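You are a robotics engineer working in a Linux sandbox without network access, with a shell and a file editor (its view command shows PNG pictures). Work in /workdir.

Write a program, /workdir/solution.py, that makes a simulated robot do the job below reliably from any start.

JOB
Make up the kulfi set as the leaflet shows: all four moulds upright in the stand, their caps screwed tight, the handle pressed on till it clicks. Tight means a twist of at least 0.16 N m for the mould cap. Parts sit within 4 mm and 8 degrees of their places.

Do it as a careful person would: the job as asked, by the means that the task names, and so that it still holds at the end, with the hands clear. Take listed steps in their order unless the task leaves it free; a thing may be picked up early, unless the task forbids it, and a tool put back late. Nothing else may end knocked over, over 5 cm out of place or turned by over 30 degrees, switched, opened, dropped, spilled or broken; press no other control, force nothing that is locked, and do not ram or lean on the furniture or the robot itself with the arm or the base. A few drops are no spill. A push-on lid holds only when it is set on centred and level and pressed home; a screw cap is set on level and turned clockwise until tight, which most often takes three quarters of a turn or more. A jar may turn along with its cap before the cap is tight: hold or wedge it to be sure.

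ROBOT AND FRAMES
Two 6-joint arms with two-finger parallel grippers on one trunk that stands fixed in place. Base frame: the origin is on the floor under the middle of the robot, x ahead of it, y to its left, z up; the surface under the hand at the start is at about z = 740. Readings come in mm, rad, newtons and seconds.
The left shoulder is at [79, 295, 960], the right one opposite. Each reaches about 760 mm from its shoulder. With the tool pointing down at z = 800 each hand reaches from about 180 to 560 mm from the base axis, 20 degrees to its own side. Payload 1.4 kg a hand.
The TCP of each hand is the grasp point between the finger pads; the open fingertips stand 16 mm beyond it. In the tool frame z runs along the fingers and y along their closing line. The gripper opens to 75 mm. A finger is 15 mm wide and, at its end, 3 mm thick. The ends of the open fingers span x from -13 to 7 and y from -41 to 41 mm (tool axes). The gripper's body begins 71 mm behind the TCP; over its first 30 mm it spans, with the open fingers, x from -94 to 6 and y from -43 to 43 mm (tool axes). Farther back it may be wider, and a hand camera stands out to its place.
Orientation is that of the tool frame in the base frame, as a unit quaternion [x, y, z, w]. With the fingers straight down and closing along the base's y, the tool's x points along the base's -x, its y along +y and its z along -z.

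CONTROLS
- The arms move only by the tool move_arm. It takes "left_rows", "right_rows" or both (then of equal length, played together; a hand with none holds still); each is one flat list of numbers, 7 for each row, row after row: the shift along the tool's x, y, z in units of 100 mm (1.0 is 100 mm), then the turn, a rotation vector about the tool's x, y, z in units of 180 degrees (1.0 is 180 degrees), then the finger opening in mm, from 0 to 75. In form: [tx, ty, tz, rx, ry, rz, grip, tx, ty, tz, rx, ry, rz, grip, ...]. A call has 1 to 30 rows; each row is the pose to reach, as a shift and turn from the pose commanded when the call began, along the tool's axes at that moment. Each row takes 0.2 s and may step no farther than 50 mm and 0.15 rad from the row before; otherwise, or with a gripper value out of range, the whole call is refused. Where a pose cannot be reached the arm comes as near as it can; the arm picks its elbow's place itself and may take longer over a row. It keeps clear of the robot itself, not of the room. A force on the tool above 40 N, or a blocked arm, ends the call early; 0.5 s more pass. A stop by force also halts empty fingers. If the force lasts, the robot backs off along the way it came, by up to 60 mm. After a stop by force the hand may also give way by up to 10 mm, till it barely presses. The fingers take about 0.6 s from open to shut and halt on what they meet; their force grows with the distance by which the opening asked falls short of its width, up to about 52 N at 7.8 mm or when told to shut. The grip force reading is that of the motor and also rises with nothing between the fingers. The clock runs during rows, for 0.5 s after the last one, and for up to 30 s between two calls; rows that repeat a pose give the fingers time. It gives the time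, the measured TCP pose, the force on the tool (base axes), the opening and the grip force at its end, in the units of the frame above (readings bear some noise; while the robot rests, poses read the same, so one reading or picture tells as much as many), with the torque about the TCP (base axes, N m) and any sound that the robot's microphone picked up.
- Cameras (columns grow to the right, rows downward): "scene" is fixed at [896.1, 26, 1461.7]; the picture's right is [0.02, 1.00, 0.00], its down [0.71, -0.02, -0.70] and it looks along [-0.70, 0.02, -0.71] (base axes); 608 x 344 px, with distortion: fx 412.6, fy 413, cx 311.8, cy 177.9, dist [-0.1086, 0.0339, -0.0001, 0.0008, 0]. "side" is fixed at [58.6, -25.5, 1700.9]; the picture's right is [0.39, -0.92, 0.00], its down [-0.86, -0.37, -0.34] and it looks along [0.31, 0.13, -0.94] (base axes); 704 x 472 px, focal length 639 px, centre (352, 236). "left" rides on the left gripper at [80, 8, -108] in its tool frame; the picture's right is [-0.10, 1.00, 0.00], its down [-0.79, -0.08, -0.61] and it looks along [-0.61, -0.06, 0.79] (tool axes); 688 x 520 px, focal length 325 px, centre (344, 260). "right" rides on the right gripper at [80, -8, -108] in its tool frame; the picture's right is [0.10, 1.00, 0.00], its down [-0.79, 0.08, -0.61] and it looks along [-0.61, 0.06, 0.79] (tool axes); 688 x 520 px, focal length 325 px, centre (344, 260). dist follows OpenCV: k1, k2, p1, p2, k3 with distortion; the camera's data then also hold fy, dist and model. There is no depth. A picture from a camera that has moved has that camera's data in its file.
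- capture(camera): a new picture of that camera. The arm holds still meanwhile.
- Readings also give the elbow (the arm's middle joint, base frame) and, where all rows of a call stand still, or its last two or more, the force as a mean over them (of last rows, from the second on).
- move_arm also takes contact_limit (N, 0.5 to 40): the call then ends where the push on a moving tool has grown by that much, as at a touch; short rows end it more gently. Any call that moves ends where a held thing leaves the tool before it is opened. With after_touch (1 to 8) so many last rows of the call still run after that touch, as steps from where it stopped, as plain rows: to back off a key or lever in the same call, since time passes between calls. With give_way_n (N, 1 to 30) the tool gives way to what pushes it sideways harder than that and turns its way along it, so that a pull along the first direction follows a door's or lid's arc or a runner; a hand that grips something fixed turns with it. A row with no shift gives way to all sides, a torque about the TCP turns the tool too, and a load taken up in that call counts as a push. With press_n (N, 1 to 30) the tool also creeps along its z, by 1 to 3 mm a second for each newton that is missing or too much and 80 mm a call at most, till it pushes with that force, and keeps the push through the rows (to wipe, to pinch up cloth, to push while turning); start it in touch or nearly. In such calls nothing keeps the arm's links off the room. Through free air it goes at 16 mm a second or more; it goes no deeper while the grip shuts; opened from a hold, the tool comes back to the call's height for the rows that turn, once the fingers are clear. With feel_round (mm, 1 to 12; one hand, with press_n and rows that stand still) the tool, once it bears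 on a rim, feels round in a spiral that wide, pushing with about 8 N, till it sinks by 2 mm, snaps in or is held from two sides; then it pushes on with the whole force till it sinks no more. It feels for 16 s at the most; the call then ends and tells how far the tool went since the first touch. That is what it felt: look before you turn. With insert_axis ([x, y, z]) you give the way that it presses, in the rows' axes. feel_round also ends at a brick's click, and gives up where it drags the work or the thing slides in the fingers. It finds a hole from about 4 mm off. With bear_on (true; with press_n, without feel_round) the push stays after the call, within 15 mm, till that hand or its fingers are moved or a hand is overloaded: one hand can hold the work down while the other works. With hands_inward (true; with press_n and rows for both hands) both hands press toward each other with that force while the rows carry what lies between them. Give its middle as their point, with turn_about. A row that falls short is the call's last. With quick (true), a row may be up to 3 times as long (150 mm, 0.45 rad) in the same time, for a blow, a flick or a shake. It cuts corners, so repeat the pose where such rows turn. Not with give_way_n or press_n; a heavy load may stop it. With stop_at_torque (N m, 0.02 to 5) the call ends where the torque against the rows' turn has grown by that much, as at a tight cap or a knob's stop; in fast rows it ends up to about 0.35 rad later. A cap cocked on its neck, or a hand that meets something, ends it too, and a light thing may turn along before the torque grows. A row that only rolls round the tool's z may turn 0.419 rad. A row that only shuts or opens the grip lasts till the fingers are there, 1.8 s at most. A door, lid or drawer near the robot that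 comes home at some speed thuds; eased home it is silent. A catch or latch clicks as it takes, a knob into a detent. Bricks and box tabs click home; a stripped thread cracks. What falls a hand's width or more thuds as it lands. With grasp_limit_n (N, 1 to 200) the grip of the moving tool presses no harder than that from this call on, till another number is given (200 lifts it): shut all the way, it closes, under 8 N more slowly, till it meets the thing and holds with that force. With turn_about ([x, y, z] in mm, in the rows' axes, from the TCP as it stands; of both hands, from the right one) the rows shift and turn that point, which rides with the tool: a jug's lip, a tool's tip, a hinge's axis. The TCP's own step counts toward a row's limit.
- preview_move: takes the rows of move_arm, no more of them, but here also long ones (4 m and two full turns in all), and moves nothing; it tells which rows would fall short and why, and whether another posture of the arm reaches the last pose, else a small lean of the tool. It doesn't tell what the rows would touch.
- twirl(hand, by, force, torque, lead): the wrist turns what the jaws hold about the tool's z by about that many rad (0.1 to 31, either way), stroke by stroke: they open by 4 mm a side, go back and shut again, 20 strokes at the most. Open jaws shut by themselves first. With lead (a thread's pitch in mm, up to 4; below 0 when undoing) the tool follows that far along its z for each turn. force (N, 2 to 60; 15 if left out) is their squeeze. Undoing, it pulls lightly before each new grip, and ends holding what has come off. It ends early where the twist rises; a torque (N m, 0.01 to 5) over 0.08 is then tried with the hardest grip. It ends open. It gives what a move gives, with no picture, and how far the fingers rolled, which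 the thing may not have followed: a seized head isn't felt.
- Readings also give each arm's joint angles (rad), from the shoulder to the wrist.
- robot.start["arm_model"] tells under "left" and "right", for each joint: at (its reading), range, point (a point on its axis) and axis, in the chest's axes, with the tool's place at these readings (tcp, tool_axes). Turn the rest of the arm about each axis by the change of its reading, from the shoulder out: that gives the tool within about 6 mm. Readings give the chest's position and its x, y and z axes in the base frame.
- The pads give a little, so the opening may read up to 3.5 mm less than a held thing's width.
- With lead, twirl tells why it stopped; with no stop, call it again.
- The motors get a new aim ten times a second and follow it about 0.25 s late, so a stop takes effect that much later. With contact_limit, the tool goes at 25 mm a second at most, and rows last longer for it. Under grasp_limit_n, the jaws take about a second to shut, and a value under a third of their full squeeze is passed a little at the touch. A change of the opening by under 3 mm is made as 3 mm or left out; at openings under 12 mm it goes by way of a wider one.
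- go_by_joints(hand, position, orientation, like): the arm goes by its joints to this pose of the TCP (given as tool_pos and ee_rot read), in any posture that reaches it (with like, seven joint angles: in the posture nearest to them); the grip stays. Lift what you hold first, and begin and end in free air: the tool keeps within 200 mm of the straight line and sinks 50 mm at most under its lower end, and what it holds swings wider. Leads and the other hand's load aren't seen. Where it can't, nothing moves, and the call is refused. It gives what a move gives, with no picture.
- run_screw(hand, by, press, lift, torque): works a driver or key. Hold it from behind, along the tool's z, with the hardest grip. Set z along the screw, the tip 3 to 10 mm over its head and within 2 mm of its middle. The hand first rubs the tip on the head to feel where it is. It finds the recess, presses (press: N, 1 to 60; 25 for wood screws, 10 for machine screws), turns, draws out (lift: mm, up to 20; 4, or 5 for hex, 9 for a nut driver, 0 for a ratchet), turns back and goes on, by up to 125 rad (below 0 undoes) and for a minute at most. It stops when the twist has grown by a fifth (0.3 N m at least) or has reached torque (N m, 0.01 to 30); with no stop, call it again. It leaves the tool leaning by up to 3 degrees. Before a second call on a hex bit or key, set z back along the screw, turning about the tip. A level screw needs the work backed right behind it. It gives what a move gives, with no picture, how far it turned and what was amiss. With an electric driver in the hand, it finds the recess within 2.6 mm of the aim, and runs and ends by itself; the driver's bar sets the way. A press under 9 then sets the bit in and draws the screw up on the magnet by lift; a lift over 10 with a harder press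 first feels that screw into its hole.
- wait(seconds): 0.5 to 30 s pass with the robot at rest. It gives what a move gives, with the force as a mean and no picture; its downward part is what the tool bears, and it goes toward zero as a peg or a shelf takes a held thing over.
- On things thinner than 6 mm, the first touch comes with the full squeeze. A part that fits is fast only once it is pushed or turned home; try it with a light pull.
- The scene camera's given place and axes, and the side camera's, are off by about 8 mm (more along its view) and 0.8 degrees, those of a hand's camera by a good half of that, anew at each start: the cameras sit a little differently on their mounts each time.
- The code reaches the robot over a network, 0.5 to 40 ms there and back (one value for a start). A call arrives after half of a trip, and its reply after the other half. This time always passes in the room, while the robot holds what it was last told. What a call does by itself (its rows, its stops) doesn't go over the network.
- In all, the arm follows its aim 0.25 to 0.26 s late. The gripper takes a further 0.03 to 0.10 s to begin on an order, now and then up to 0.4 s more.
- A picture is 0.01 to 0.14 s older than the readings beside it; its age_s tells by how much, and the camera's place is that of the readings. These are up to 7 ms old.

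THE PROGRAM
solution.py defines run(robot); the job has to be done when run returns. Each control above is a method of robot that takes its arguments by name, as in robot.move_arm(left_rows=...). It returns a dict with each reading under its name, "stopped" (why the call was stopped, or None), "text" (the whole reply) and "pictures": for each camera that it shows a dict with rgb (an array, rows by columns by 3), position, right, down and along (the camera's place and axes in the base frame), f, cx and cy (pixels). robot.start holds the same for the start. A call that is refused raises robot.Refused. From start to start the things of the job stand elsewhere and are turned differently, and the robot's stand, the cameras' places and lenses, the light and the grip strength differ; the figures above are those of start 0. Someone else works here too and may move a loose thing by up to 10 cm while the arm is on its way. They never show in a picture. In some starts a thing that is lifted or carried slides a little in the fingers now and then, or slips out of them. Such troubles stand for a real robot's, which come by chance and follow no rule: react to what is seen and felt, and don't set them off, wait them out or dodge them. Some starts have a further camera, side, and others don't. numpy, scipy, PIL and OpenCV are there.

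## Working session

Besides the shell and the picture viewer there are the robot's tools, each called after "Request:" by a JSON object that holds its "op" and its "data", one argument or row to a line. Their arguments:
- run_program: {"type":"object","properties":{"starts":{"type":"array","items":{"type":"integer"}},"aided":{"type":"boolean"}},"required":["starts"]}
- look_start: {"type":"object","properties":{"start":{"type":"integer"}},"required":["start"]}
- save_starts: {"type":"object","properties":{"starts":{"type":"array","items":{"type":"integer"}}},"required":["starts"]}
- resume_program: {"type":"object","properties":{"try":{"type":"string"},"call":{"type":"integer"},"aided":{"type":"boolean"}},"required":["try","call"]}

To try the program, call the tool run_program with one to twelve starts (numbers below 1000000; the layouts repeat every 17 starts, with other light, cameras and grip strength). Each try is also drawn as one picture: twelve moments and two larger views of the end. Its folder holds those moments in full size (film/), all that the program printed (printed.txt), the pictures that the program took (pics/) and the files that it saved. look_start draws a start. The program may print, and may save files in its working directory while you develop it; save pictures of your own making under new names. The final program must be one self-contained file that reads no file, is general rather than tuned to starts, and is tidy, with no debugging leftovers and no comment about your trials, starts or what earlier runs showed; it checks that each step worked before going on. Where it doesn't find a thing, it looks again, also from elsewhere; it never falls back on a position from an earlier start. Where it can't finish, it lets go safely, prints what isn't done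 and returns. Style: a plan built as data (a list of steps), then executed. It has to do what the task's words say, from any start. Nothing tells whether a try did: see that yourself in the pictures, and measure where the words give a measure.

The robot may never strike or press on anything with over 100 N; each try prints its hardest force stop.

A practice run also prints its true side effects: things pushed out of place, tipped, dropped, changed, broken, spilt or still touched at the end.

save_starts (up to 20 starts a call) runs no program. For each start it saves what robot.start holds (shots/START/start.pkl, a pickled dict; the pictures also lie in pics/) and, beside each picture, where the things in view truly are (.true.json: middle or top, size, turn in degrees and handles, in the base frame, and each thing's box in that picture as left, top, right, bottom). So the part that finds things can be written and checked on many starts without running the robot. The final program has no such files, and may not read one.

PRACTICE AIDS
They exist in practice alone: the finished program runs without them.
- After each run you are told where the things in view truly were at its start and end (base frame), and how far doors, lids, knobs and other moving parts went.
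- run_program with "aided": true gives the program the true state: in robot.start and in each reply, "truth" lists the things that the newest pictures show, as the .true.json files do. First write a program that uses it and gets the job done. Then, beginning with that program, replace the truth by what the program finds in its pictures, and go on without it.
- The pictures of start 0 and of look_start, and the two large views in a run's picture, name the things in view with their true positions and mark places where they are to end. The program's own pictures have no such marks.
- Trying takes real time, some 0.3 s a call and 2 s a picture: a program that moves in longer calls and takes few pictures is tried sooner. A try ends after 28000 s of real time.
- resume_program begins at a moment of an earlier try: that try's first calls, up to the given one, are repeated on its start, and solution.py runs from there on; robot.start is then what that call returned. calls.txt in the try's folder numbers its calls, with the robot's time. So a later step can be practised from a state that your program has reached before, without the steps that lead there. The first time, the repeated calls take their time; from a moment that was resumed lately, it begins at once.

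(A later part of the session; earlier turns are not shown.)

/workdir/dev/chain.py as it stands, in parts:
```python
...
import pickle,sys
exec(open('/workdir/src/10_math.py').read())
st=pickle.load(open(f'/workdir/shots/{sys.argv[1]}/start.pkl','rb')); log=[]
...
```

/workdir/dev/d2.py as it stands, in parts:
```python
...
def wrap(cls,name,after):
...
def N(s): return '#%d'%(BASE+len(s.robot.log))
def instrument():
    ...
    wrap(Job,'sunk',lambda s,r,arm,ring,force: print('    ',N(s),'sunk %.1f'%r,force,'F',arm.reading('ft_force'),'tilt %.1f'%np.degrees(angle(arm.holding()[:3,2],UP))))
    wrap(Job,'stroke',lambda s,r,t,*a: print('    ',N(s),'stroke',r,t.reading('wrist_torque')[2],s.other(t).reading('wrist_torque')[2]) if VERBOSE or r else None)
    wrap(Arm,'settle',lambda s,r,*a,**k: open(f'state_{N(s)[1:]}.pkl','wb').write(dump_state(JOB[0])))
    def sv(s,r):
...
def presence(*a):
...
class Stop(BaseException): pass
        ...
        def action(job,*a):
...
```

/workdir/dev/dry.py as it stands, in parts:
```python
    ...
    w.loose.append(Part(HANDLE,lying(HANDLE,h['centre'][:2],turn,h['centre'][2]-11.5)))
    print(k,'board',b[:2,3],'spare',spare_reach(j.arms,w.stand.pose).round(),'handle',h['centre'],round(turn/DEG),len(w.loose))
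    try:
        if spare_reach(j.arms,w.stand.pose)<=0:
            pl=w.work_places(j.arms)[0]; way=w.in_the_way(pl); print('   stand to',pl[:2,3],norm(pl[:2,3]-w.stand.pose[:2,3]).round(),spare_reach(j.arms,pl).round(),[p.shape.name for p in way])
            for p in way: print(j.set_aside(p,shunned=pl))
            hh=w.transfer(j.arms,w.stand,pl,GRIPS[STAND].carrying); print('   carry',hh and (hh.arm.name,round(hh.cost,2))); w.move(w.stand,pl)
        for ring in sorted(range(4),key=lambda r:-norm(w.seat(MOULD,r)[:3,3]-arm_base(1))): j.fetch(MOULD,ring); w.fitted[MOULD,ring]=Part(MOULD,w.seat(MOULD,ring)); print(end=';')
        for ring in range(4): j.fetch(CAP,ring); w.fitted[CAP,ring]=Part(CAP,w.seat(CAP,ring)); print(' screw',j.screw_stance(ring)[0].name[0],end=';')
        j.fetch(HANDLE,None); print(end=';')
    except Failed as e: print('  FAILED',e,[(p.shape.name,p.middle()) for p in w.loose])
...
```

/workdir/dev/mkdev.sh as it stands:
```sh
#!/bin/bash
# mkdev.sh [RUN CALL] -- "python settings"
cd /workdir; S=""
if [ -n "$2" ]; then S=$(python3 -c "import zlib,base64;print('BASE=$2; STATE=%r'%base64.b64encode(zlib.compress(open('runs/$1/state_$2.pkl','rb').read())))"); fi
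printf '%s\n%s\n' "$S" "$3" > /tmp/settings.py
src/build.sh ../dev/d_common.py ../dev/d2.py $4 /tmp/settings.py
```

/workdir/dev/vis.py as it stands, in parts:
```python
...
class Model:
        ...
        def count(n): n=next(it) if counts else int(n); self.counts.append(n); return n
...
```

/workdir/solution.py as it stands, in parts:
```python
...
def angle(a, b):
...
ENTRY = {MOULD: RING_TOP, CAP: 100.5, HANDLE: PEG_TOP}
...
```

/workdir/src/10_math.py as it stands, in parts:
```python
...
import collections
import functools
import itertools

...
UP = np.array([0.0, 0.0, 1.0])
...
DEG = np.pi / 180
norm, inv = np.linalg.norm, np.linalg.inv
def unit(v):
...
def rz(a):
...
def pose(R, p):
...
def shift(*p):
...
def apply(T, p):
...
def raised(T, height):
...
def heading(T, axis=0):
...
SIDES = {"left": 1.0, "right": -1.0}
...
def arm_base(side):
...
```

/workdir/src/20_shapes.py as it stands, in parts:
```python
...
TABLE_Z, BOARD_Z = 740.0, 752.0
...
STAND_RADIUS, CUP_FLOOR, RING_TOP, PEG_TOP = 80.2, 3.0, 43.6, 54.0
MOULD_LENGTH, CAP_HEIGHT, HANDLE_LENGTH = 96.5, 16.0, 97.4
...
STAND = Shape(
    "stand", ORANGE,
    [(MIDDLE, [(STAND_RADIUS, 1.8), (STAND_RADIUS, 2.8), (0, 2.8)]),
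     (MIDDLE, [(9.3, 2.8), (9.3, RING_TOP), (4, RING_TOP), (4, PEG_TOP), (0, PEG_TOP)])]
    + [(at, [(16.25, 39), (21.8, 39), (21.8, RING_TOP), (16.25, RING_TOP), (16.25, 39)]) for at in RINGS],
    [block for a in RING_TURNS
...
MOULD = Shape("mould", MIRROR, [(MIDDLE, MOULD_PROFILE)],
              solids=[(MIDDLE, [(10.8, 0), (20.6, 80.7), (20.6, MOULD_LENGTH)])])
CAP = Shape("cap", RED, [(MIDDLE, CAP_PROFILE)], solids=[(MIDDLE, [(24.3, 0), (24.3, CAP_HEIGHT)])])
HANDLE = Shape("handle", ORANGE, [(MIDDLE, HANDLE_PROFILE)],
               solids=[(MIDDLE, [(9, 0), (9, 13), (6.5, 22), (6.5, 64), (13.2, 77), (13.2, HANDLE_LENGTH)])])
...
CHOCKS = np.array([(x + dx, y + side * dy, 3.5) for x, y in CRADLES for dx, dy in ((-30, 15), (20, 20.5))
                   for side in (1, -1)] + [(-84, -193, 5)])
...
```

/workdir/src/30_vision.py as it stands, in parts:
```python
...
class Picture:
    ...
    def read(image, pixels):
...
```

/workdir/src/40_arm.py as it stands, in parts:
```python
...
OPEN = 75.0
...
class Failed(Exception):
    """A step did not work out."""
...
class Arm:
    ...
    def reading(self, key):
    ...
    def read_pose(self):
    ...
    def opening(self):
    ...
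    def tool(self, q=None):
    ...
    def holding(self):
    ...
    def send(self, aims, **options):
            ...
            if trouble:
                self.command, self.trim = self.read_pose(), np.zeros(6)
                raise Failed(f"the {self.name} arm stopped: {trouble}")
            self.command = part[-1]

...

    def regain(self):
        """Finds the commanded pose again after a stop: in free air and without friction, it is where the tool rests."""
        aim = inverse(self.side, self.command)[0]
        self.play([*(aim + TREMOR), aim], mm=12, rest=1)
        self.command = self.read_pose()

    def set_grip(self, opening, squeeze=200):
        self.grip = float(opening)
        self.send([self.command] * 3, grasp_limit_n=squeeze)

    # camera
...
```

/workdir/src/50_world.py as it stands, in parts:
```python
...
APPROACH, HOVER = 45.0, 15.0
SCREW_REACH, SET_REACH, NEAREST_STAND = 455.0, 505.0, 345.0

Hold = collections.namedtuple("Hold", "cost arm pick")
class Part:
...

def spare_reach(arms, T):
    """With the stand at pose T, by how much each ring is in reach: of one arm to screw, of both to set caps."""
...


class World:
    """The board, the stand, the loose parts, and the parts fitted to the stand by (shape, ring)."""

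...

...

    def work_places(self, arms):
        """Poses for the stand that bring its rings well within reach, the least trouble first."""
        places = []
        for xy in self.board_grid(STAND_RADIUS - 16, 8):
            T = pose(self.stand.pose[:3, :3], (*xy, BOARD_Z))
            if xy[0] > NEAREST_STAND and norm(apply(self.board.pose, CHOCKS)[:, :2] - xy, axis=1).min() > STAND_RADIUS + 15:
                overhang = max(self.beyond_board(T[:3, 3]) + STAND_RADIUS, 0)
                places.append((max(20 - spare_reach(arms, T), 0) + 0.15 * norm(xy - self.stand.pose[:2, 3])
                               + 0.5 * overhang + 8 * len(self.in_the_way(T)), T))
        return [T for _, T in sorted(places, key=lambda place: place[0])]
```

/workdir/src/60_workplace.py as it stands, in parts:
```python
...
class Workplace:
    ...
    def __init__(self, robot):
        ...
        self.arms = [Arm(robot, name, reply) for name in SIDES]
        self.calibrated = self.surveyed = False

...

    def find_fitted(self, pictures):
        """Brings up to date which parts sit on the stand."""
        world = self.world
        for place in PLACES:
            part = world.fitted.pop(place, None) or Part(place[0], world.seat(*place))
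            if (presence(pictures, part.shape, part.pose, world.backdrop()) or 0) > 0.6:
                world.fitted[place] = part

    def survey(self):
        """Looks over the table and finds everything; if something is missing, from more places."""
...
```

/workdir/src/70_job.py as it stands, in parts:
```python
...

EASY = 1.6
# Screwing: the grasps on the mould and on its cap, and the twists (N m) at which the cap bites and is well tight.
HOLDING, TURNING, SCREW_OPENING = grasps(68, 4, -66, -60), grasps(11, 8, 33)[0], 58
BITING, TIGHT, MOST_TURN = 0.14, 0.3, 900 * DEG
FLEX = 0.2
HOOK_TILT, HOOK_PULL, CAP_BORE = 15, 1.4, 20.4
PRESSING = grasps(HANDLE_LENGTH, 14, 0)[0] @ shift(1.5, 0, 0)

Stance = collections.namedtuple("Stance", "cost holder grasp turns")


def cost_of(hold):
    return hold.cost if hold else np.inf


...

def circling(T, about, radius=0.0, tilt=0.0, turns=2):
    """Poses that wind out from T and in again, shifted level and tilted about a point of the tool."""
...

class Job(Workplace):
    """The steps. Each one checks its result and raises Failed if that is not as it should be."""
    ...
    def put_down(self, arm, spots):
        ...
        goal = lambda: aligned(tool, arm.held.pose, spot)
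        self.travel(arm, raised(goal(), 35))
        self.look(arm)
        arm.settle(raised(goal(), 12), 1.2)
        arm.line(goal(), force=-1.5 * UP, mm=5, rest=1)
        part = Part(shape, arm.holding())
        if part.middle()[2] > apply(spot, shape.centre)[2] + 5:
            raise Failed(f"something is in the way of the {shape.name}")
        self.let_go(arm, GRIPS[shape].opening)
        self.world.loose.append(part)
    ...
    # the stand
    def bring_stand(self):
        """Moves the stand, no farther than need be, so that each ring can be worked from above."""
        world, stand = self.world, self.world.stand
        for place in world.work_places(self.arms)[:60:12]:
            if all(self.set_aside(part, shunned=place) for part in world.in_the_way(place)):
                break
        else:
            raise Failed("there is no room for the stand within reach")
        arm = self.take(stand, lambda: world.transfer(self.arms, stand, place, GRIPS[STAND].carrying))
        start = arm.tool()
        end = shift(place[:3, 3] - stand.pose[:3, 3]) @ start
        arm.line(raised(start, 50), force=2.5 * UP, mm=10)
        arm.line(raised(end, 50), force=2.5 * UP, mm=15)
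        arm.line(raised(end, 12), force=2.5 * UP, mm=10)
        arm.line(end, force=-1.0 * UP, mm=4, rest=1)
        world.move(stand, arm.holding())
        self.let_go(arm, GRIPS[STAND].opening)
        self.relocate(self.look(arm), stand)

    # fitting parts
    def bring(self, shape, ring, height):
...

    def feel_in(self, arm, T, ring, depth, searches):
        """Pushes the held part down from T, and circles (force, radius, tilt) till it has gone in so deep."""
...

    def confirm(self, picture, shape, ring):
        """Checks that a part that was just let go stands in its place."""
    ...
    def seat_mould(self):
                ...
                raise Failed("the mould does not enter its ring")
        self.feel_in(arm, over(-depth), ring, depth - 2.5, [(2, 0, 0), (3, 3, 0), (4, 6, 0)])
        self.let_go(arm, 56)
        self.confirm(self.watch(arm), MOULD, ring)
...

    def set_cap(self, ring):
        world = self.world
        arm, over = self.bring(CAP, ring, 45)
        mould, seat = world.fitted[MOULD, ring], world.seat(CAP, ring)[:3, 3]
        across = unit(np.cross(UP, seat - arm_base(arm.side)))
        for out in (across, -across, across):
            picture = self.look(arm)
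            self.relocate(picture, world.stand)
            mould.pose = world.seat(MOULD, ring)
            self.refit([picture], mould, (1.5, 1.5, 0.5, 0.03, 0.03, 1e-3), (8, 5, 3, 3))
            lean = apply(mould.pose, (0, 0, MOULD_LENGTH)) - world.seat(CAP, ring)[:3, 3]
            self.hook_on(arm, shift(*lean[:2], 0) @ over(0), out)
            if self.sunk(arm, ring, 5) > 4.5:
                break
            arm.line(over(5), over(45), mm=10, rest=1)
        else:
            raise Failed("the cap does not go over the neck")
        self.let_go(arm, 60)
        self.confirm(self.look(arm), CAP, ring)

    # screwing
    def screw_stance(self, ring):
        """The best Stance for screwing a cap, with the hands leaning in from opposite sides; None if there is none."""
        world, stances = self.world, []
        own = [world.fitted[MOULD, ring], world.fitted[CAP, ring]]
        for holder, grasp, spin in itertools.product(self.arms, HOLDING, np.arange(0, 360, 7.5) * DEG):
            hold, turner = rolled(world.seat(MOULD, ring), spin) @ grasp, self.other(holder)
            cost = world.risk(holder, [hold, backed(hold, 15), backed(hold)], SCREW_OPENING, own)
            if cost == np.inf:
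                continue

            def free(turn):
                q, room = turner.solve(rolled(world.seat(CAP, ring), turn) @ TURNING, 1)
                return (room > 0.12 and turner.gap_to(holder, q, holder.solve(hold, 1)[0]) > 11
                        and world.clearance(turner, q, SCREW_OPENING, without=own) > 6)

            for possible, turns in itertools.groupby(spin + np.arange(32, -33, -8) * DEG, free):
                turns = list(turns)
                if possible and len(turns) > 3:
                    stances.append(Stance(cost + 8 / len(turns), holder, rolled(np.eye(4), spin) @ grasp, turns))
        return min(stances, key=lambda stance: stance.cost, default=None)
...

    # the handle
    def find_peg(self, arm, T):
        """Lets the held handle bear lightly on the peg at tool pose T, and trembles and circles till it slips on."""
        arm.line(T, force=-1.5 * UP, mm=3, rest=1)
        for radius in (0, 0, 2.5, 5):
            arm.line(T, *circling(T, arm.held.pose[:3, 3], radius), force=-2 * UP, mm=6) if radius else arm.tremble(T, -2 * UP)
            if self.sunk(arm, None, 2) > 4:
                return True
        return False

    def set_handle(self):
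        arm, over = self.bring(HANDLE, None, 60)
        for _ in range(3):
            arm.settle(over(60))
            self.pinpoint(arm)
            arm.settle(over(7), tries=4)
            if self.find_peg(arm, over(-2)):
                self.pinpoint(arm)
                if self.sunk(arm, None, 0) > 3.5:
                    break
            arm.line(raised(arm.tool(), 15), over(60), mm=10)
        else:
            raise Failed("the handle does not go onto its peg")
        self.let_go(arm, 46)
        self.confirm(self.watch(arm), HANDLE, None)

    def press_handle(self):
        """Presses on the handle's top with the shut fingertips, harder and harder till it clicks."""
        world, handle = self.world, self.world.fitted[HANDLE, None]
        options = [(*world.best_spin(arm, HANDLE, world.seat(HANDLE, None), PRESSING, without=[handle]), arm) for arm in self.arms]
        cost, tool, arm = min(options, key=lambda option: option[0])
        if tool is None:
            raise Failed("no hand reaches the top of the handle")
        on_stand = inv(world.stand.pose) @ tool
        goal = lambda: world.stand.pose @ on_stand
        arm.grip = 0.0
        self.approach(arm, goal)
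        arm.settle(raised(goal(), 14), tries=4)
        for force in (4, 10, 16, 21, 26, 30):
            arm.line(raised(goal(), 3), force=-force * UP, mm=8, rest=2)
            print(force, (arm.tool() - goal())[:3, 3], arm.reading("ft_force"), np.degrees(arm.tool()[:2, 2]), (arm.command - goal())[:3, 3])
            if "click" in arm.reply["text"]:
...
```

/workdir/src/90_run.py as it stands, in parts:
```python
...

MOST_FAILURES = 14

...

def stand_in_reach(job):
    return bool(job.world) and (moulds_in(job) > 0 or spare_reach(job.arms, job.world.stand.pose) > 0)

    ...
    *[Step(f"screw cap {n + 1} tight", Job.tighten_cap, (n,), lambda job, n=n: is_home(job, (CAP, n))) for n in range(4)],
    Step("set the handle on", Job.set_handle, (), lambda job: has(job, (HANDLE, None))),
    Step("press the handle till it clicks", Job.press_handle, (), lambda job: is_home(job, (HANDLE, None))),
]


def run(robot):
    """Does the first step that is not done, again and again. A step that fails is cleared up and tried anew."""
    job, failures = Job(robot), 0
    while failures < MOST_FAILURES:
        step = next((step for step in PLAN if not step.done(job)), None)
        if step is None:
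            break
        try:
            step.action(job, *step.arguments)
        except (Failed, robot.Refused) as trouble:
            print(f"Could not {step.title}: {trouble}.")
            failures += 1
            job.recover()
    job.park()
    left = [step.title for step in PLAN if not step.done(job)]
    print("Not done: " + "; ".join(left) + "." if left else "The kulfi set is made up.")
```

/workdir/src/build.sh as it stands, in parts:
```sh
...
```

```bash
cd /workdir; python3 - <<'EOF'
import pickle
L=pickle.load(open('runs/032_start0/log.pkl','rb')); print([('heard' in r) for n,k,r in L][36:48])
def sub(p,a,b):
    s=open(p).read(); assert s.count(a)==1,(p,a,s.count(a)); open(p,'w').write(s.replace(a,b))
def cut(p,a,b,new):
    s=open(p).read(); i=s.index(a); j=s.index(b,i) if b else len(s); open(p,'w').write(s[:i]+new+s[j:])
W='src/50_world.py'; J='src/70_job.py'; A='src/40_arm.py'; K='src/60_workplace.py'; R='src/90_run.py'
sub(W,'SCREW_REACH, SET_REACH, NEAREST_STAND = 455.0, 505.0, 345.0\n','WORK_DISTANCE = 328.0\n')
cut(W,'def spare_reach','class World','''def work_centre(arms):
    return np.mean([arm_base(arm.side) + arm.error[:3] for arm in arms], 0)[:2] + (WORK_DISTANCE, 0)


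def skew(T):
    """How far the stand is turned from having its rings square to the robot."""
    return (heading(T) + 45 * DEG) % (90 * DEG) - 45 * DEG


def misplacement(arms, T):
    """How far the stand at pose T is from where the hands can work each ring together. Up to 1 will do."""
    return norm(np.r_[(T[:2, 3] - work_centre(arms)) / (28, 25), skew(T) / (7 * DEG)])


''')
cut(W,'    def work_places',None,'''    def work_places(self, arms):
        """Poses in which the stand would be well placed, the least trouble first."""
        places, chocks = [], apply(self.board.pose, CHOCKS)
        for offset in itertools.product(range(-18, 19, 6), repeat=2):
            T = pose(rz(heading(self.stand.pose) - skew(self.stand.pose)), (*(work_centre(arms) + offset), BOARD_Z))
            on_chock = max(STAND_RADIUS + 15 - norm(chocks - T[:3, 3], axis=1).min(), 0)
            overhang = max(self.beyond_board(T[:3, 3]) + STAND_RADIUS, 0)
            places.append((misplacement(arms, T) ** 2 + 0.1 * on_chock + 0.02 * overhang + 0.2 * len(self.in_the_way(T)), T))
        return [T for _, T in sorted(places, key=lambda place: place[0])]


''')
cut(J,'    def bring_stand','    # fitting parts','''    def bring_stand(self):
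        """Carries the stand to where both hands can work each ring."""
        world, stand = self.world, self.world.stand
        for place in world.work_places(self.arms)[:20:4]:
            if all(self.set_aside(part, shunned=place) for part in world.in_the_way(place)):
                break
        else:
            raise Failed("there is no room for the stand within reach")
        arm = self.take(stand, lambda: world.transfer(self.arms, stand, place, GRIPS[STAND].carrying))
        start, end = arm.tool(), place @ inv(arm.held.pose)
        arm.line(raised(start, 50), force=STAND_WEIGHT, mm=10)
        arm.line(raised(end, 50), raised(end, 14), force=STAND_WEIGHT, mm=15)
        arm.tremble(raised(end, 10), STAND_WEIGHT)
        arm.line(end, force=-1.0 * UP, mm=4, rest=1)
        world.move(stand, arm.holding())
        self.let_go(arm, GRIPS[STAND].opening)
        self.relocate(self.look(arm), stand)

''')
cut(J,'EASY = 1.6','def cost_of','''EASY = 1.6
STAND_WEIGHT = 2.5 * UP
FLEX = 0.2
HOOK_TILT, HOOK_PULL, CAP_BORE = 15, 1.4, 20.4
# Screwing: the grasps on the mould and on its cap, the handiest first, and by how much (N m) the twist has
# risen over that of the free-running cap when it bites and when it is well tight.
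HOLDING, TURNING, SCREW_OPENING = grasps(68, 4, -66, -60, -72, -54), grasps(11, 8, 33, 42), 58
BITING, TIGHT, MOST_TURN = 0.07, 0.23, 1100 * DEG
PRESSING = grasps(HANDLE_LENGTH, 14, 0)[0] @ shift(1.5, 0, 0)

Stance = collections.namedtuple("Stance", "cost holder hold turning turns")


''')
sub(J,'''        self.travel(arm, raised(goal(), 35))
        self.look(arm)
        arm.settle(raised(goal(), 12), 1.2)
        arm.line(goal(), force=-1.5 * UP, mm=5, rest=1)
        part = Part(shape, arm.holding())
        if part.middle()[2] > apply(spot, shape.centre)[2] + 5:
            raise Failed(f"something is in the way of the {shape.name}")
''','''        self.travel(arm, raised(goal(), 35))
        with contextlib.suppress(Failed):
            self.look(arm)
        arm.settle(raised(goal(), 12), 1.2)
        arm.line(goal(), force=-1.5 * UP, mm=5, rest=1)
        part = Part(shape, arm.holding())
''')
sub('src/10_math.py','import functools\n','import contextlib\nimport functools\n')
cut(J,'    def set_cap','    # the handle','''    def set_cap(self, ring):
        """Sets a cap over a mould's neck, hooking it on the way round that turns the stand back to square."""
        world = self.world
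        arm, over = self.bring(CAP, ring, 45)
        mould, seat = world.fitted[MOULD, ring], world.seat(CAP, ring)[:3, 3]
        across = unit(np.cross(UP, seat - arm_base(arm.side)))
        across *= np.copysign(1, np.cross(seat - world.stand.middle(), across)[2] * skew(world.stand.pose))
        for out in (across, -across, across):
            picture = self.look(arm)
            self.relocate(picture, world.stand)
            mould.pose = world.seat(MOULD, ring)
            self.refit([picture], mould, (1.5, 1.5, 0.5, 0.03, 0.03, 1e-3), (8, 5, 3, 3))
            lean = apply(mould.pose, (0, 0, MOULD_LENGTH)) - world.seat(CAP, ring)[:3, 3]
            self.hook_on(arm, shift(*lean[:2], 0) @ over(0), out)
            self.look(arm)
            if self.sunk(arm, ring, 5) > 4.5:
                break
            arm.line(over(5), over(45), mm=10, rest=1)
        else:
            raise Failed("the cap does not go over the neck")
        self.let_go(arm, 60)
        self.confirm(self.look(arm), CAP, ring)

    # screwing
    def screw_stance(self, ring):
        """The best Stance for screwing a cap, with the hands leaning in from opposite sides; None if there is none."""
        world, stances = self.world, []
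        own = [world.fitted[MOULD, ring], world.fitted[CAP, ring]]
        for holder, (rank, grasp), spin in itertools.product(self.arms, enumerate(HOLDING), np.arange(0, 360, 7.5) * DEG):
            hold, turner = rolled(world.seat(MOULD, ring), spin) @ grasp, self.other(holder)
            cost = 0.15 * rank + world.risk(holder, [hold, backed(hold, 15), backed(hold)], SCREW_OPENING, own)
            for penalty, turning in enumerate(TURNING if cost < np.inf else []):
                def free(turn):
                    q, room = turner.solve(rolled(world.seat(CAP, ring), turn) @ turning, 1)
                    return (room > 0.12 and turner.gap_to(holder, q, holder.solve(hold, 1)[0]) > 11
                            and world.clearance(turner, q, SCREW_OPENING, without=own) > 6)

                for possible, turns in itertools.groupby(spin + np.arange(32, -33, -8) * DEG, free):
                    turns = list(turns)
                    if possible and len(turns) > 3:
                        stances.append(Stance(cost + penalty + 8 / len(turns), holder,
                                              rolled(np.eye(4), spin) @ grasp, turning, turns))
        return min(stances, key=lambda stance: stance.cost, default=None)

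    def stroke(self, turner, poses, twists):
        """Turns the gripped cap on through these poses, in small steps once it bites. Tells whether it got tight.

        twists gathers what is felt. Each arm's reading errs by its friction, the one up and the other down.
        """
        rise = 0.0
        for index, T in enumerate(poses[1:], 1):
            if rise > BITING or index % 2 == 0 or index == len(poses) - 1:
                turner.line(T, rad=0.1)
                twists.append((turner.reading("wrist_torque")[2] - self.other(turner).reading("wrist_torque")[2]) / 2)
                rise = twists[-1] - np.median(twists)
                if rise > TIGHT:
                    return True
        return False

    def tighten_cap(self, ring):
        """One hand holds the mould; the other turns the cap clockwise, stroke by stroke, till it is tight."""
        world = self.world
        for arm in self.arms:
            arm.grip = SCREW_OPENING
        stance = self.screw_stance(ring)
        if not stance and self.make_room([world.fitted[CAP, ring]], 260):
            stance = self.screw_stance(ring)
        if not stance:
            raise Failed("the hands have no room round the mould")
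        holder, turner = stance.holder, self.other(stance.holder)
        hold = lambda: world.seat(MOULD, ring) @ stance.hold
        self.approach(holder, hold)
        self.come_down(holder, hold())
        self.shut(holder, MOULD)
        poses = [rolled(raised(world.seat(CAP, ring), 2), turn) @ stance.turning for turn in stance.turns]
        middle, twists = poses[len(poses) // 2], [0.08] * 7
        self.travel(turner, backed(middle, 60), alone=False)
        self.come_down(turner, middle)
        for _ in range(int(MOST_TURN / (stance.turns[0] - stance.turns[-1]))):
            turner.line(middle, poses[0], rest=1)
            self.shut(turner, CAP)
            tight = self.stroke(turner, poses, twists)
            turner.set_grip(SCREW_OPENING)
            if tight:
                break
        else:
            raise Failed("the cap does not get tight")
        turner.line(middle, backed(middle, 60), mm=20)
        self.let_go(holder, SCREW_OPENING)
        world.fitted[CAP, ring].home = True
        self.relocate(self.look(holder), world.stand)

''')
cut(J,'    def find_peg',None,'''    def find_peg(self, arm, T):
        """Lets the held handle bear lightly on the peg at tool pose T, and trembles and circles till it slips on."""
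        arm.line(T, force=-1.5 * UP, mm=3, rest=1)
        for radius in (0, 0, 2.5, 5):
            if radius:
                arm.line(*circling(T, radius), force=-2 * UP, mm=6, rest=1)
            else:
                arm.tremble(T, -2 * UP)
            if self.sunk(arm, None, 2) > 4:
                return True
        return False

    def set_handle(self):
        arm, over = self.bring(HANDLE, None, 60)
        for _ in range(3):
            arm.settle(over(60))
            self.pinpoint(arm)
            arm.settle(over(7), tries=4)
            if self.find_peg(arm, over(-2)):
                self.pinpoint(arm)
                if self.sunk(arm, None, 0) > 3.5:
                    break
            arm.line(raised(arm.tool(), 15), over(60), mm=10)
        else:
            raise Failed("the handle does not go onto its peg")
        self.let_go(arm, 46)
        self.confirm(self.watch(arm), HANDLE, None)

    def press_handle(self):
        """Presses on the handle's top with the shut fingertips, harder and harder till it clicks."""
        world, handle = self.world, self.world.fitted[HANDLE, None]
        options = {arm: world.best_spin(arm, HANDLE, world.seat(HANDLE, None), PRESSING, without=[handle]) for arm in self.arms}
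        arm = min(options, key=lambda arm: options[arm][0])
        if options[arm][1] is None:
            raise Failed("no hand reaches the top of the handle")
        on_stand = inv(world.stand.pose) @ options[arm][1]
        top = lambda: world.stand.pose @ on_stand
        arm.grip = 0.0
        self.approach(arm, top)
        arm.settle(raised(top(), 14), tries=4)
        arm.reply["heard"] = ""
        for force in (4, 10, 16, 22, 28, 33, 38):
            arm.line(raised(top(), 3), force=-force * UP, mm=8, rest=2)
            if any(sound in arm.reply["heard"] for sound in ("snap", "click")):
                handle.home = True
                break
        arm.line(top(), raised(top(), 20), backed(top()), mm=15, rest=1)
        if not handle.home:
            raise Failed("the handle does not click")

    def inspect(self):
        """Looks at the finished set from both sides. What is not in its place is no longer counted as fitted."""
        pictures = [picture for arm in self.arms for picture in self.view(arm, self.world.stand.middle(), 300)]
        if not self.refit(pictures, self.world.stand, LEVEL):
            raise Failed("the stand is not where it was")
        self.find_fitted(pictures)
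        if len(self.world.fitted) < len(PLACES):
            raise Failed("a part is not in its place")
        self.inspected = True

    # after a mishap
    def clear_hand(self, arm):
        """Gets a hand empty and clear. What it still holds is laid on the board."""
        held = arm.held
        if held and held.shape is not STAND and arm.opening() > GRIPS[held.shape].widths[0]:
            arm.line(raised(arm.tool(), 55), mm=15)
            self.put_down(arm, self.world.spots(Part(held.shape, arm.holding())))
        elif held and arm.opening() > GRIPS[held.shape].widths[0]:
            arm.line(raised(arm.tool(), BOARD_Z - arm.holding()[2, 3]), mm=5, rest=1)
            self.let_go(arm, GRIPS[STAND].opening)
        elif arm.tool()[2, 3] < BOARD_Z + 170:
            self.let_go(arm, np.clip(arm.opening() + 12, 30, OPEN) if arm.grip == 0 else arm.grip)
        arm.held = None

    def recover(self):
        """Leaves both hands empty and clear, the upper one first, and has the table looked over anew."""
        for arm in sorted(self.arms, key=lambda arm: -arm.tool()[2, 3]):
            for _ in range(3):
                with contextlib.suppress(Failed, self.robot.Refused):
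                    arm.regain()
                    self.clear_hand(arm)
                    break
        self.surveyed = False


''')
cut(J,'def circling','class Job','''def circling(T, radius):
    """Poses that wind out from T in a level spiral of two turns, and in again."""
    steps = np.linspace(0, 1, 21)[1:]
    sizes = radius * np.minimum(steps / 0.8, (1 - steps) / 0.2)
    return [shift(size * rz(4 * np.pi * step)[:, 0]) @ T for step, size in zip(steps, sizes)]


''')
cut(J,'    def feel_in','    def confirm','')
sub(J,'''        self.feel_in(arm, over(-depth), ring, depth - 2.5, [(2, 0, 0), (3, 3, 0), (4, 6, 0)])
''','''        for force, radius in ((2, 0), (3, 3), (4, 6)):
            arm.line(over(-depth), *(circling(over(-depth), radius) if radius else []), force=-force * UP, mm=6, rest=1)
            if self.sunk(arm, ring, force) > depth - 2.5:
                break
        else:
            raise Failed("the mould does not go down into its cup")
''')
cut(A,'    def regain','    def set_grip','''    def regain(self):
        """After a stop, which leaves the commanded pose unknown, commands the pose that the arm has."""
        if self.reply.pop(f"{self.name} is lost", False):
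            T = self.read_pose()
            self.reply.update(self.robot.go_by_joints(
                hand=self.name, position=T[:3, 3].tolist(), orientation=Rotation.from_matrix(T[:3, :3]).as_quat().tolist(),
                like=self.reading("joint angles").tolist()))
            self.command, self.trim = T, np.zeros(6)

''')
sub(A,'''                self.command, self.trim = self.read_pose(), np.zeros(6)
''','''                self.command, self.trim = self.read_pose(), np.zeros(6)
                self.reply.update({f"{name} is lost": True for name in SIDES})
''')
sub(K,'self.calibrated = self.surveyed = False','self.calibrated = self.surveyed = self.inspected = False')
cut(K,'    def find_fitted','    def survey','''    def find_fitted(self, pictures):
        """Brings up to date which parts sit on the stand. A cap hides its mould, but tells that it is there."""
        world = self.world
        for shape, ring in reversed(PLACES):
            part = world.fitted.pop((shape, ring), None) or Part(shape, world.seat(shape, ring))
            if (CAP, ring) in world.fitted or (presence(pictures, shape, part.pose, world.backdrop()) or 0) > 0.6:
                world.fitted[shape, ring] = part

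''')
sub(R,'''def stand_in_reach(job):
    return bool(job.world) and (moulds_in(job) > 0 or spare_reach(job.arms, job.world.stand.pose) > 0)''','''def stand_in_reach(job):
    return bool(job.world) and (moulds_in(job) > 0 or misplacement(job.arms, job.world.stand.pose) < 1)''')
sub(R,'''(HANDLE, None))),
]''','''(HANDLE, None))),
    Step("check the set", Job.inspect, (), lambda job: job.inspected),
]''')
sub(R,'MOST_FAILURES = 14','MOST_TRIES = 6')
cut(R,'def run(robot)',None,'''def run(robot):
    """Does the first step that is not done, again and again. A step that fails is cleared up and tried anew."""
    job, tries = Job(robot), collections.Counter()
    while True:
        step = next((step for step in PLAN if not step.done(job)), None)
        if step is None or tries[step] >= (3 * MOST_TRIES if step.action is Job.survey else MOST_TRIES):
            break
        tries[step] += 1
        try:
            step.action(job, *step.arguments)
        except (Failed, robot.Refused) as trouble:
            print(f"Could not {step.title}: {trouble}.")
            job.recover()
    with contextlib.suppress(Failed, robot.Refused):
        job.park()
    left = [step.title for step in PLAN if not step.done(job)]
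    print("Not done: " + "; ".join(left) + "." if left else "The kulfi set is made up.")
''')
sub('dev/dry.py',"'spare',spare_reach(j.arms,w.stand.pose).round()","'mis',misplacement(j.arms,w.stand.pose).round(1)")
sub('dev/dry.py',"if spare_reach(j.arms,w.stand.pose)<=0","if misplacement(j.arms,w.stand.pose)>=1")
sub('dev/dry.py',"spare_reach(j.arms,pl).round()","misplacement(j.arms,pl).round(1)")
sub('dev/dry.py',"print(' screw',j.screw_stance(ring)[0].name[0],end=';')","print(end=';')\n        for a in j.arms: a.grip=58\n        for ring in range(4): st=j.screw_stance(ring); print(' screw',st and (st.holder.name[0],len(st.turns),round(float(st.cost),1)),end=';')")
EOF
grep -n "spare_reach\|feel_in\|circling" src/*.py
(timeout 570 python3 dev/dry.py 0 1 2 3 4 5 6 7 8 > /tmp/f0.txt 2>&1 &  timeout 570 python3 dev/dry.py 9 10 11 12 13 14 15 16 > /tmp/f1.txt 2>&1; wait); cat /tmp/f0.txt /tmp/f1.txt
```

```text
[False, False, False, False, False, True, False, False, False, False, False, False]
src/70_job.py:24:def circling(T, radius):
src/70_job.py:224:            arm.line(over(-depth), *(circling(over(-depth), radius) if radius else []), force=-force * UP, mm=6, rest=1)
src/70_job.py:343:                arm.line(*circling(T, radius), force=-2 * UP, mm=6, rest=1)
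0 board [365.  55.] mis 2.4 handle [266.0, -197.0, 763.0] 100 9
   stand to [388.   0.] 61.0 0.0 []
   carry ('left', np.float64(0.05))
  mould [298 320] l 63 0.0;  mould [298 245] l 63 0.0;  mould [433 245] l 83 0.0 -> [298 245]  mould [298 245] l 63 0.0;  mould [433 320] l 83 0.0 -> [298 245]  mould [298 245] l 63 0.1;  cap [282 121] l 0 0.4;  cap [ 289 -102] l 0 0.1;  cap [ 363 -234] r 0 0.1;  cap [ 456 -157] r 0 0.3; screw ('l', 7, 1.1); screw ('l', 7, 1.3); screw ('r', 7, 1.3); screw ('r', 7, 1.1);  handle [ 266 -197] r 72 1.2;   time 7
1 board [465. 105.] mis 6.2 handle [362.0, 175.0, 763.0] 110 9
   stand to [394.   6.] 156.0 0.3 []
   carry ('left', np.float64(0.13))
  mould [398 295] l 75 0.2;  mould [398 370] l 75 0.3;  mould [533 295] l 100 0.2 -> [398 295]  mould [398 295] l 75 0.3;  mould [533 370] l 100 0.2 -> [398 295]  mould [398 295] l 70 0.5;  cap [ 519 -224] r 50 1.1 -> [446 186]  cap [446 186] l 0 0.3;  cap [ 389 -133] r 0 0.4;  cap [ 433 -224] r 0 0.2;  cap [525 -47] r 15 0.5 -> [ 356 -174]  cap [ 356 -174] r 0 0.4; screw ('l', 7, 1.1); screw ('l', 8, 2.4); screw ('r', 7, 1.3); screw ('r', 7, 1.1);  handle [362 175] l 62 1.1;   time 20
2 board [365.  55.] mis 2.4 handle [363.0, -272.0, 757.0] 280 9
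   stand to [388.   0.] 61.0 0.0 ['cap']
  cap [413 -88] r 0 0.0 -> [256  76]True
   carry ('left', np.float64(0.05))
  mould [298 320] l 63 0.0;  mould [298 245] l 63 0.0;  mould [433 245] l 83 0.0 -> [298 245]  mould [298 245] l 63 0.0;  mould [433 320] l 83 0.0 -> [298 245]  mould [298 245] l 63 0.1;  cap [256  76] l 0 0.4;  cap [ 448 -177] r 0 0.3;  cap [ 275 -216] r 0 0.1;  cap [ 485 -277] r 0 0.4; screw ('l', 7, 1.1); screw ('l', 7, 1.3); screw ('r', 7, 1.3); screw ('r', 7, 1.1);  handle [ 363 -272] r 62 0.2;   time 9
3 board [365. 105.] mis 4.3 handle [445.0, -195.0, 763.0] 0 9
   stand to [388.   0.] 108.0 0.0 ['cap']
  cap [439 -24] r 0 0.1 -> [256  66]True
   carry ('left', np.float64(0.04))
  mould [298 295] l 63 0.0;  mould [298 370] l 63 0.0;  mould [433 295] l 83 0.0 -> [298 295]  mould [298 295] l 63 0.0;  mould [433 370] l 83 0.0 -> [298 295]  mould [298 295] l 63 0.1;  cap [256  66] l 0 0.3;  cap [284 -95] l 0 0.1;  cap [ 326 -200] r 0 0.1;  cap [ 505 -229] r 0 0.7; screw ('l', 7, 1.1); screw ('l', 7, 1.3); screw ('r', 7, 1.3); screw ('r', 7, 1.1);  handle [ 445 -195] r 87 0.2 -> [ 363 -157]  handle [ 363 -157] r 72 0.8;   time 10
4 board [465. 105.] mis 6.2 handle [453.0, 237.0, 763.0] 190 9
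   stand to [394.   6.] 156.0 0.3 ['cap']
  cap [364 101] l 0 0.0 -> [356 156]True
   carry ('left', np.float64(0.13))
  mould [398 295] l 75 0.2;  mould [398 370] l 75 0.3;  mould [533 295] l 100 0.2 -> [398 295]  mould [398 295] l 75 0.3;  mould [533 370] l 100 0.2 -> [398 295]  mould [398 295] l 70 0.5;  cap [356 156] l 0 0.3;  cap [ 379 -203] r 0 0.4;  cap [ 526 -224] r 0 0.2;  cap [ 598 -162] r 28 0.8 -> [ 356 -174]  cap [ 356 -174] r 0 0.4; screw ('l', 7, 1.1); screw ('l', 7, 1.3); screw ('r', 7, 1.3); screw ('r', 7, 1.1);  handle [453 237] l 87 1.0 -> [373 173]  handle [373 173] l 62 0.4;   time 16
5 board [465.  55.] mis 5.0 handle [417.0, -200.0, 763.0] 80 9
   stand to [394.   0.] 133.0 0.2 []
   carry ('left', np.float64(0.14))
  mould [398 320] l 75 0.2;  mould [398 245] l 75 0.3;  mould [533 245] l 100 0.2 -> [398 245]  mould [398 245] l 75 0.3;  mould [533 320] l 100 0.2 -> [398 245]  mould [398 245] l 75 0.4;  cap [359 131] l 0 0.4;  cap [ 499 -271] r 0 0.4;  cap [ 584 -272] r 0 1.0;  cap [ 581 -182] r 15 0.6 -> [ 356 -194]  cap [ 356 -194] r 0 0.4; screw ('l', 7, 1.1); screw ('l', 7, 1.3); screw ('r', 8, 2.4); screw ('r', 8, 3.1);  handle [ 417 -200] r 87 0.3 -> [ 373 -207]  handle [ 373 -207] r 72 0.6;   time 12
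6 board [415.  55.] mis 3.5 handle [430.0, 163.0, 765.0] 100 9
   stand to [388.   0.] 95.0 0.0 ['cap', 'cap']
  cap [316 -50] r 0 0.0 -> [ 366 -224]True
  cap [323  82] r 0 0.1 -> [ 456 -194]True
   carry ('left', np.float64(0.04))
  mould [348 320] l 70 0.1;  mould [348 245] l 70 0.5;  mould [483 245] l 100 0.2 -> [348 320]  mould [348 320] l 70 0.1;  mould [483 320] l 100 0.2 -> [348 320]  mould [348 320] l 70 0.2;  cap [333 162] l 0 0.3;  cap [ 456 -194] r 0 0.3;  cap [ 366 -224] r 0 0.1;  cap [ 527 -136] r 0 0.5; screw ('l', 8, 2.1); screw ('l', 7, 1.9); screw ('r', 7, 1.3); screw ('r', 7, 1.1);  handle [430 163] l 62 0.4;   time 12
7 board [415.   5.] mis 2.8 handle [317.0, 14.0, 763.0] 80 9
   stand to [388.   0.] 77.0 0.0 ['handle']
  handle [317  14] r 87 0.9 -> [ 353 -167]True
   carry ('left', np.float64(0.15))
  mould [348 270] l 70 0.1;  mould [348 195] l 70 0.1;  mould [483 195] l 100 0.2 -> [348 195]  mould [348 195] l 70 0.1;  mould [483 270] l 100 0.2 -> [348 195]  mould [348 195] l 70 0.2;  cap [ 404 -281] r 0 0.1 -> [306 116]  cap [306 116] l 0 0.4;  cap [ 321 -294] r 0 0.3;  cap [ 423 -169] r 0 0.1;  cap [ 575 -265] r 50 1.1 -> [ 396 -274]  cap [ 396 -274] r 0 0.3; screw ('l', 7, 1.1); screw ('l', 7, 1.3); screw ('r', 8, 3.3); screw ('r', 7, 1.1);  handle [ 353 -167] r 87 1.1 -> [ 383 -257]  handle [ 383 -257] r 62 0.4;   time 22
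8 board [365. 105.] mis 4.3 handle [348.0, -65.0, 763.0] 130 9
   stand to [388.   0.] 108.0 0.0 ['cap', 'handle']
  cap [433 -26] r 0 0.1 -> [256  66]True
  handle [348 -65] l 87 0.8 -> [303 173]True
   carry ('left', np.float64(0.04))
  mould [298 295] l 63 0.0;  mould [298 370] l 63 0.0;  mould [433 295] l 83 0.0 -> [298 295]  mould [298 295] l 63 0.0;  mould [433 370] l 83 0.0 -> [298 295]  mould [298 295] l 63 0.1;  cap [256  66] l 0 0.3;  cap [ 263 -155] l 0 0.3;  cap [ 405 -211] r 0 0.1;  cap [ 437 -126] r 0 0.3; screw ('l', 7, 1.1); screw ('l', 7, 1.3); screw ('r', 7, 1.3); screw ('r', 7, 1.1);  handle [303 173] l 62 0.4;   time 11
9 board [415. 105.] mis 5.0 handle [543.0, -124.0, 759.0] 0 9
   stand to [388.   0.] 130.0 0.0 ['cap']
  cap [397 -27] l 0 0.1 -> [306 126]True
   carry ('left', np.float64(0.04))
  mould [348 295] l 70 0.1;  mould [348 370] l 70 0.1;  mould [483 295] l 83 0.2 -> [348 295]  mould [348 295] l 70 0.1;  mould [483 370] l 100 0.2 -> [348 295]  mould [348 295] l 70 0.2;  cap [306 126] l 0 0.4;  cap [ 330 -155] r 0 0.3;  cap [ 496 -223] r 0 0.2;  cap [502 -45] r 0 1.1; screw ('l', 7, 1.1); screw ('l', 7, 1.3); screw ('r', 7, 1.3); screw ('r', 7, 2.0);  handle [ 543 -124] r 120 1.2 -> [323 143]  handle [323 143] l 62 0.4;   time 15
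10 board [315.  55.] mis 2.3 handle [210.0, -12.0, 763.0] 120 9
   stand to [382.   0.] 58.0 0.2 ['cap']
  cap [340 -69] r 0 0.0 -> [ 386 -224]True
   carry ('left', np.float64(0.05))
  mould [248 320] l 63 0.0;  mould [248 245] l 63 0.0;  mould [383 245] l 83 0.0 -> [248 245]  mould [248 245] l 63 0.0;  mould [383 320] l 83 0.0 -> [248 245]  mould [248 245] l 63 0.1;  cap [ 386 -224] r 0 1.1;  cap [ 339 -154] r 0 0.3;  cap [223  73] l 15 0.7 -> [326 136]  cap [326 136] l 0 0.3;  cap [ 225 -203] r 15 0.6 -> [ 356 -164]  cap [ 356 -164] r 0 0.3; screw ('l', 8, 2.3); screw ('l', 7, 1.3); screw ('r', 7, 1.3); screw ('r', 8, 2.3);  handle [210 -12] r 105 2.1 -> [ 373 -207]  handle [ 373 -207] r 62 0.4;   time 32
11 board [415. -45.] mis 3.3 handle [421.0, -373.0, 757.0] 230 9
   stand to [394.   6.] 87.0 0.3 []
   carry ('right', np.float64(0.04))
  mould [348 220] l 70 0.1;  mould [348 145] l 70 0.1;  mould [483 145] l 100 0.3 -> [348 145]  mould [348 145] l 70 0.2;  mould [483 220] l 100 0.3 -> [348 145]  mould [348 145] l 70 0.3;  cap [317 -82] l 0 0.4;  cap [ 494 -291] r 0 0.4;  cap [ 382 -184] r 0 0.1;  cap [ 340 -329] r 0 0.4; screw ('l', 7, 1.1); screw ('l', 7, 1.3); screw ('r', 7, 1.3); screw ('r', 7, 1.1);  handle [ 421 -373] r 62 0.3;   time 10
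12 board [465.   5.] mis 4.5 handle [428.0, -233.0, 763.0] 100 9
   stand to [394.   0.] 121.0 0.2 ['cap']
  cap [368 -43] r 0 0.0 -> [ 476 -154]True
   carry ('left', np.float64(0.25))
  mould [398 270] l 75 0.2;  mould [398 195] l 75 0.3;  mould [533 195] l 100 0.2 -> [398 195]  mould [398 195] l 75 0.3;  mould [533 270] l 100 0.2 -> [398 195]  mould [398 195] l 75 0.4;  cap [ 384 -128] r 0 0.0 -> [ 356 -124]  cap [ 356 -124] l 0 0.9;  cap [ 476 -154] r 0 0.3;  cap [ 369 -305] r 0 0.1;  cap [ 529 -231] r 0 0.5; screw ('l', 7, 1.1); screw ('l', 7, 1.3); screw ('r', 7, 1.3); screw ('r', 7, 1.3);  handle [ 428 -233] r 72 0.5;   time 14
13 board [365.   5.] mis 1.0 handle [263.0, -215.0, 763.0] 320 9
  mould [298 270] l 63 0.0;  mould [298 195] l 63 0.0;  mould [433 195] l 83 0.0 -> [298 195]  mould [298 195] l 63 0.0;  mould [433 270] l 83 0.0 -> [298 195]  mould [298 195] l 63 0.1;  cap [271 -46] l 0 0.5;  cap [ 418 -248] r 0 0.5;  cap [ 378 -134] r 0 0.2;  cap [ 345 -321] r 0 0.6; screw ('l', 7, 1.2); screw ('l', 7, 1.3); screw ('r', 7, 1.3); screw ('r', 7, 1.3);  handle [ 263 -215] r 62 0.4;   time 6
14 board [465.   5.] mis 4.5 handle [615.0, -293.0, 758.0] 30 9
   stand to [394.   0.] 121.0 0.2 ['cap']
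  cap [381 -70] r 0 0.0 -> [ 356 -274]True
   carry ('left', np.float64(0.25))
  mould [398 270] l 75 0.2;  mould [398 195] l 75 0.3;  mould [533 195] l 100 0.2 -> [398 195]  mould [398 195] l 75 0.3;  mould [533 270] l 100 0.2 -> [398 195]  mould [398 195] l 75 0.4;  cap [ 465 -277] r 0 0.0 -> [ 356 -124]  cap [ 356 -124] l 0 0.9;  cap [ 356 -274] r 0 0.3;  cap [ 540 -287] r 0 0.2;  cap [ 574 -140] r 28 0.8 -> [ 386 -274]  cap [ 386 -274] r 0 0.4; screw ('l', 7, 1.1); screw ('l', 7, 1.3); screw ('r', 7, 1.3); screw ('r', 7, 1.1);  handle [ 615 -293] r 120 1.8 -> [ 373 -257]  handle [ 373 -257] r 72 0.5;   time 22
15 board [415.  55.] mis 3.5 handle [323.0, -17.0, 763.0] 200 9
   stand to [388.   0.] 95.0 0.0 ['cap', 'handle']
  cap [ 359 -100] l 0 0.2 -> [336 136]True
  handle [323 -17] r 87 0.4 -> [ 413 -177]True
   carry ('left', np.float64(0.04))
  mould [348 320] l 70 0.1;  mould [348 245] l 70 0.1;  mould [483 245] l 100 0.2 -> [348 245]  mould [348 245] l 70 0.1;  mould [483 320] l 100 0.2 -> [348 245]  mould [348 245] l 70 0.2;  cap [336 136] l 0 0.3;  cap [ 344 -241] r 0 0.3;  cap [ 465 -133] r 0 0.1;  cap [ 461 -274] r 0 0.4; screw ('l', 7, 1.1); screw ('l', 7, 1.3); screw ('r', 8, 2.4); screw ('r', 7, 2.1);  handle [ 413 -177] r 62 0.4;   time 13
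16 board [315. -45.] mis 2.0 handle [433.0, -209.0, 763.0] 190 9
   stand to [382.   0.] 48.0 0.2 []
   carry ('right', np.float64(0.05))
  mould [248 220] l 63 0.0;  mould [248 145] l 63 0.0;  mould [383 145] l 75 1.4;  mould [383 220] l 83 0.0 -> [248 145]  mould [248 145] l 63 0.1;  cap [ 356 -355] r 0 1.1;  cap [ 262 -322] r 0 0.3;  cap [ 482 -354] r 38 1.1 -> [ 386 -324]  cap [ 386 -324] r 0 0.1;  cap [ 220 -176] r 15 0.6 -> [236 -24]  cap [236 -24] r 0 0.4; screw ('l', 8, 2.3); screw ('l', 7, 1.3); screw ('r', 7, 1.3); screw ('r', 8, 2.3);  handle [ 433 -209] r 87 1.0 -> [ 373 -187]  handle [ 373 -187] r 62 0.4;   time 23
```

```bash
cd /workdir; python3 - <<'EOF'
p='dev/d2.py'; s=open(p).read()
s=s.replace("""    wrap(Job,'stroke',lambda s,r,t,*a: print('    ',N(s),'stroke',r,t.reading('wrist_torque')[2],s.other(t).reading('wrist_torque')[2]) if VERBOSE or r else None)
""","""    wrap(Job,'stroke',lambda s,r,t,poses,tw: print('    ',N(s),'tight',t.name,len(poses),'twists',' '.join('%.0f'%(100*v) for v in tw[7:]),t.reading('wrist_torque')[2],s.other(t).reading('wrist_torque')[2]) if r else None)
    wrap(Job,'hook_on',lambda s,r,arm,T,out: print('    ',N(s),'hooked',arm.name,out*10,'skew %.1f'%(skew(s.world.stand.pose)/DEG),'raw sunk %.1f'%(s.world.seat(CAP,0,ENTRY)[2,3]-arm.holding()[2,3]-1)))
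    wrap(Job,'screw_stance',lambda s,r,ring: print('    ',N(s),'stance',r and (r.holder.name,round(float(r.cost),2),len(r.turns),round(angle(-r.hold[:3,2],UP)/DEG),round(angle(-r.turning[:3,2],UP)/DEG)),'skew %.1f'%(skew(s.world.stand.pose)/DEG)))
    wrap(Workplace,'calibrate_arm',lambda s,r,arm: print('    ',N(s),'calibrated',arm.name,arm.error[:3],np.degrees(arm.error[3:12]),arm.error[12:15],np.degrees(arm.error[15:])))
""")
open(p,'w').write(s)
EOF
dev/mkdev.sh "" "" "VERBOSE=True"; python3 -c "import ast;ast.parse(open('solution.py').read())"; df -h /workdir | tail -1
```

```text
/dev/vda        252G  2.4G   79G   3% /
```

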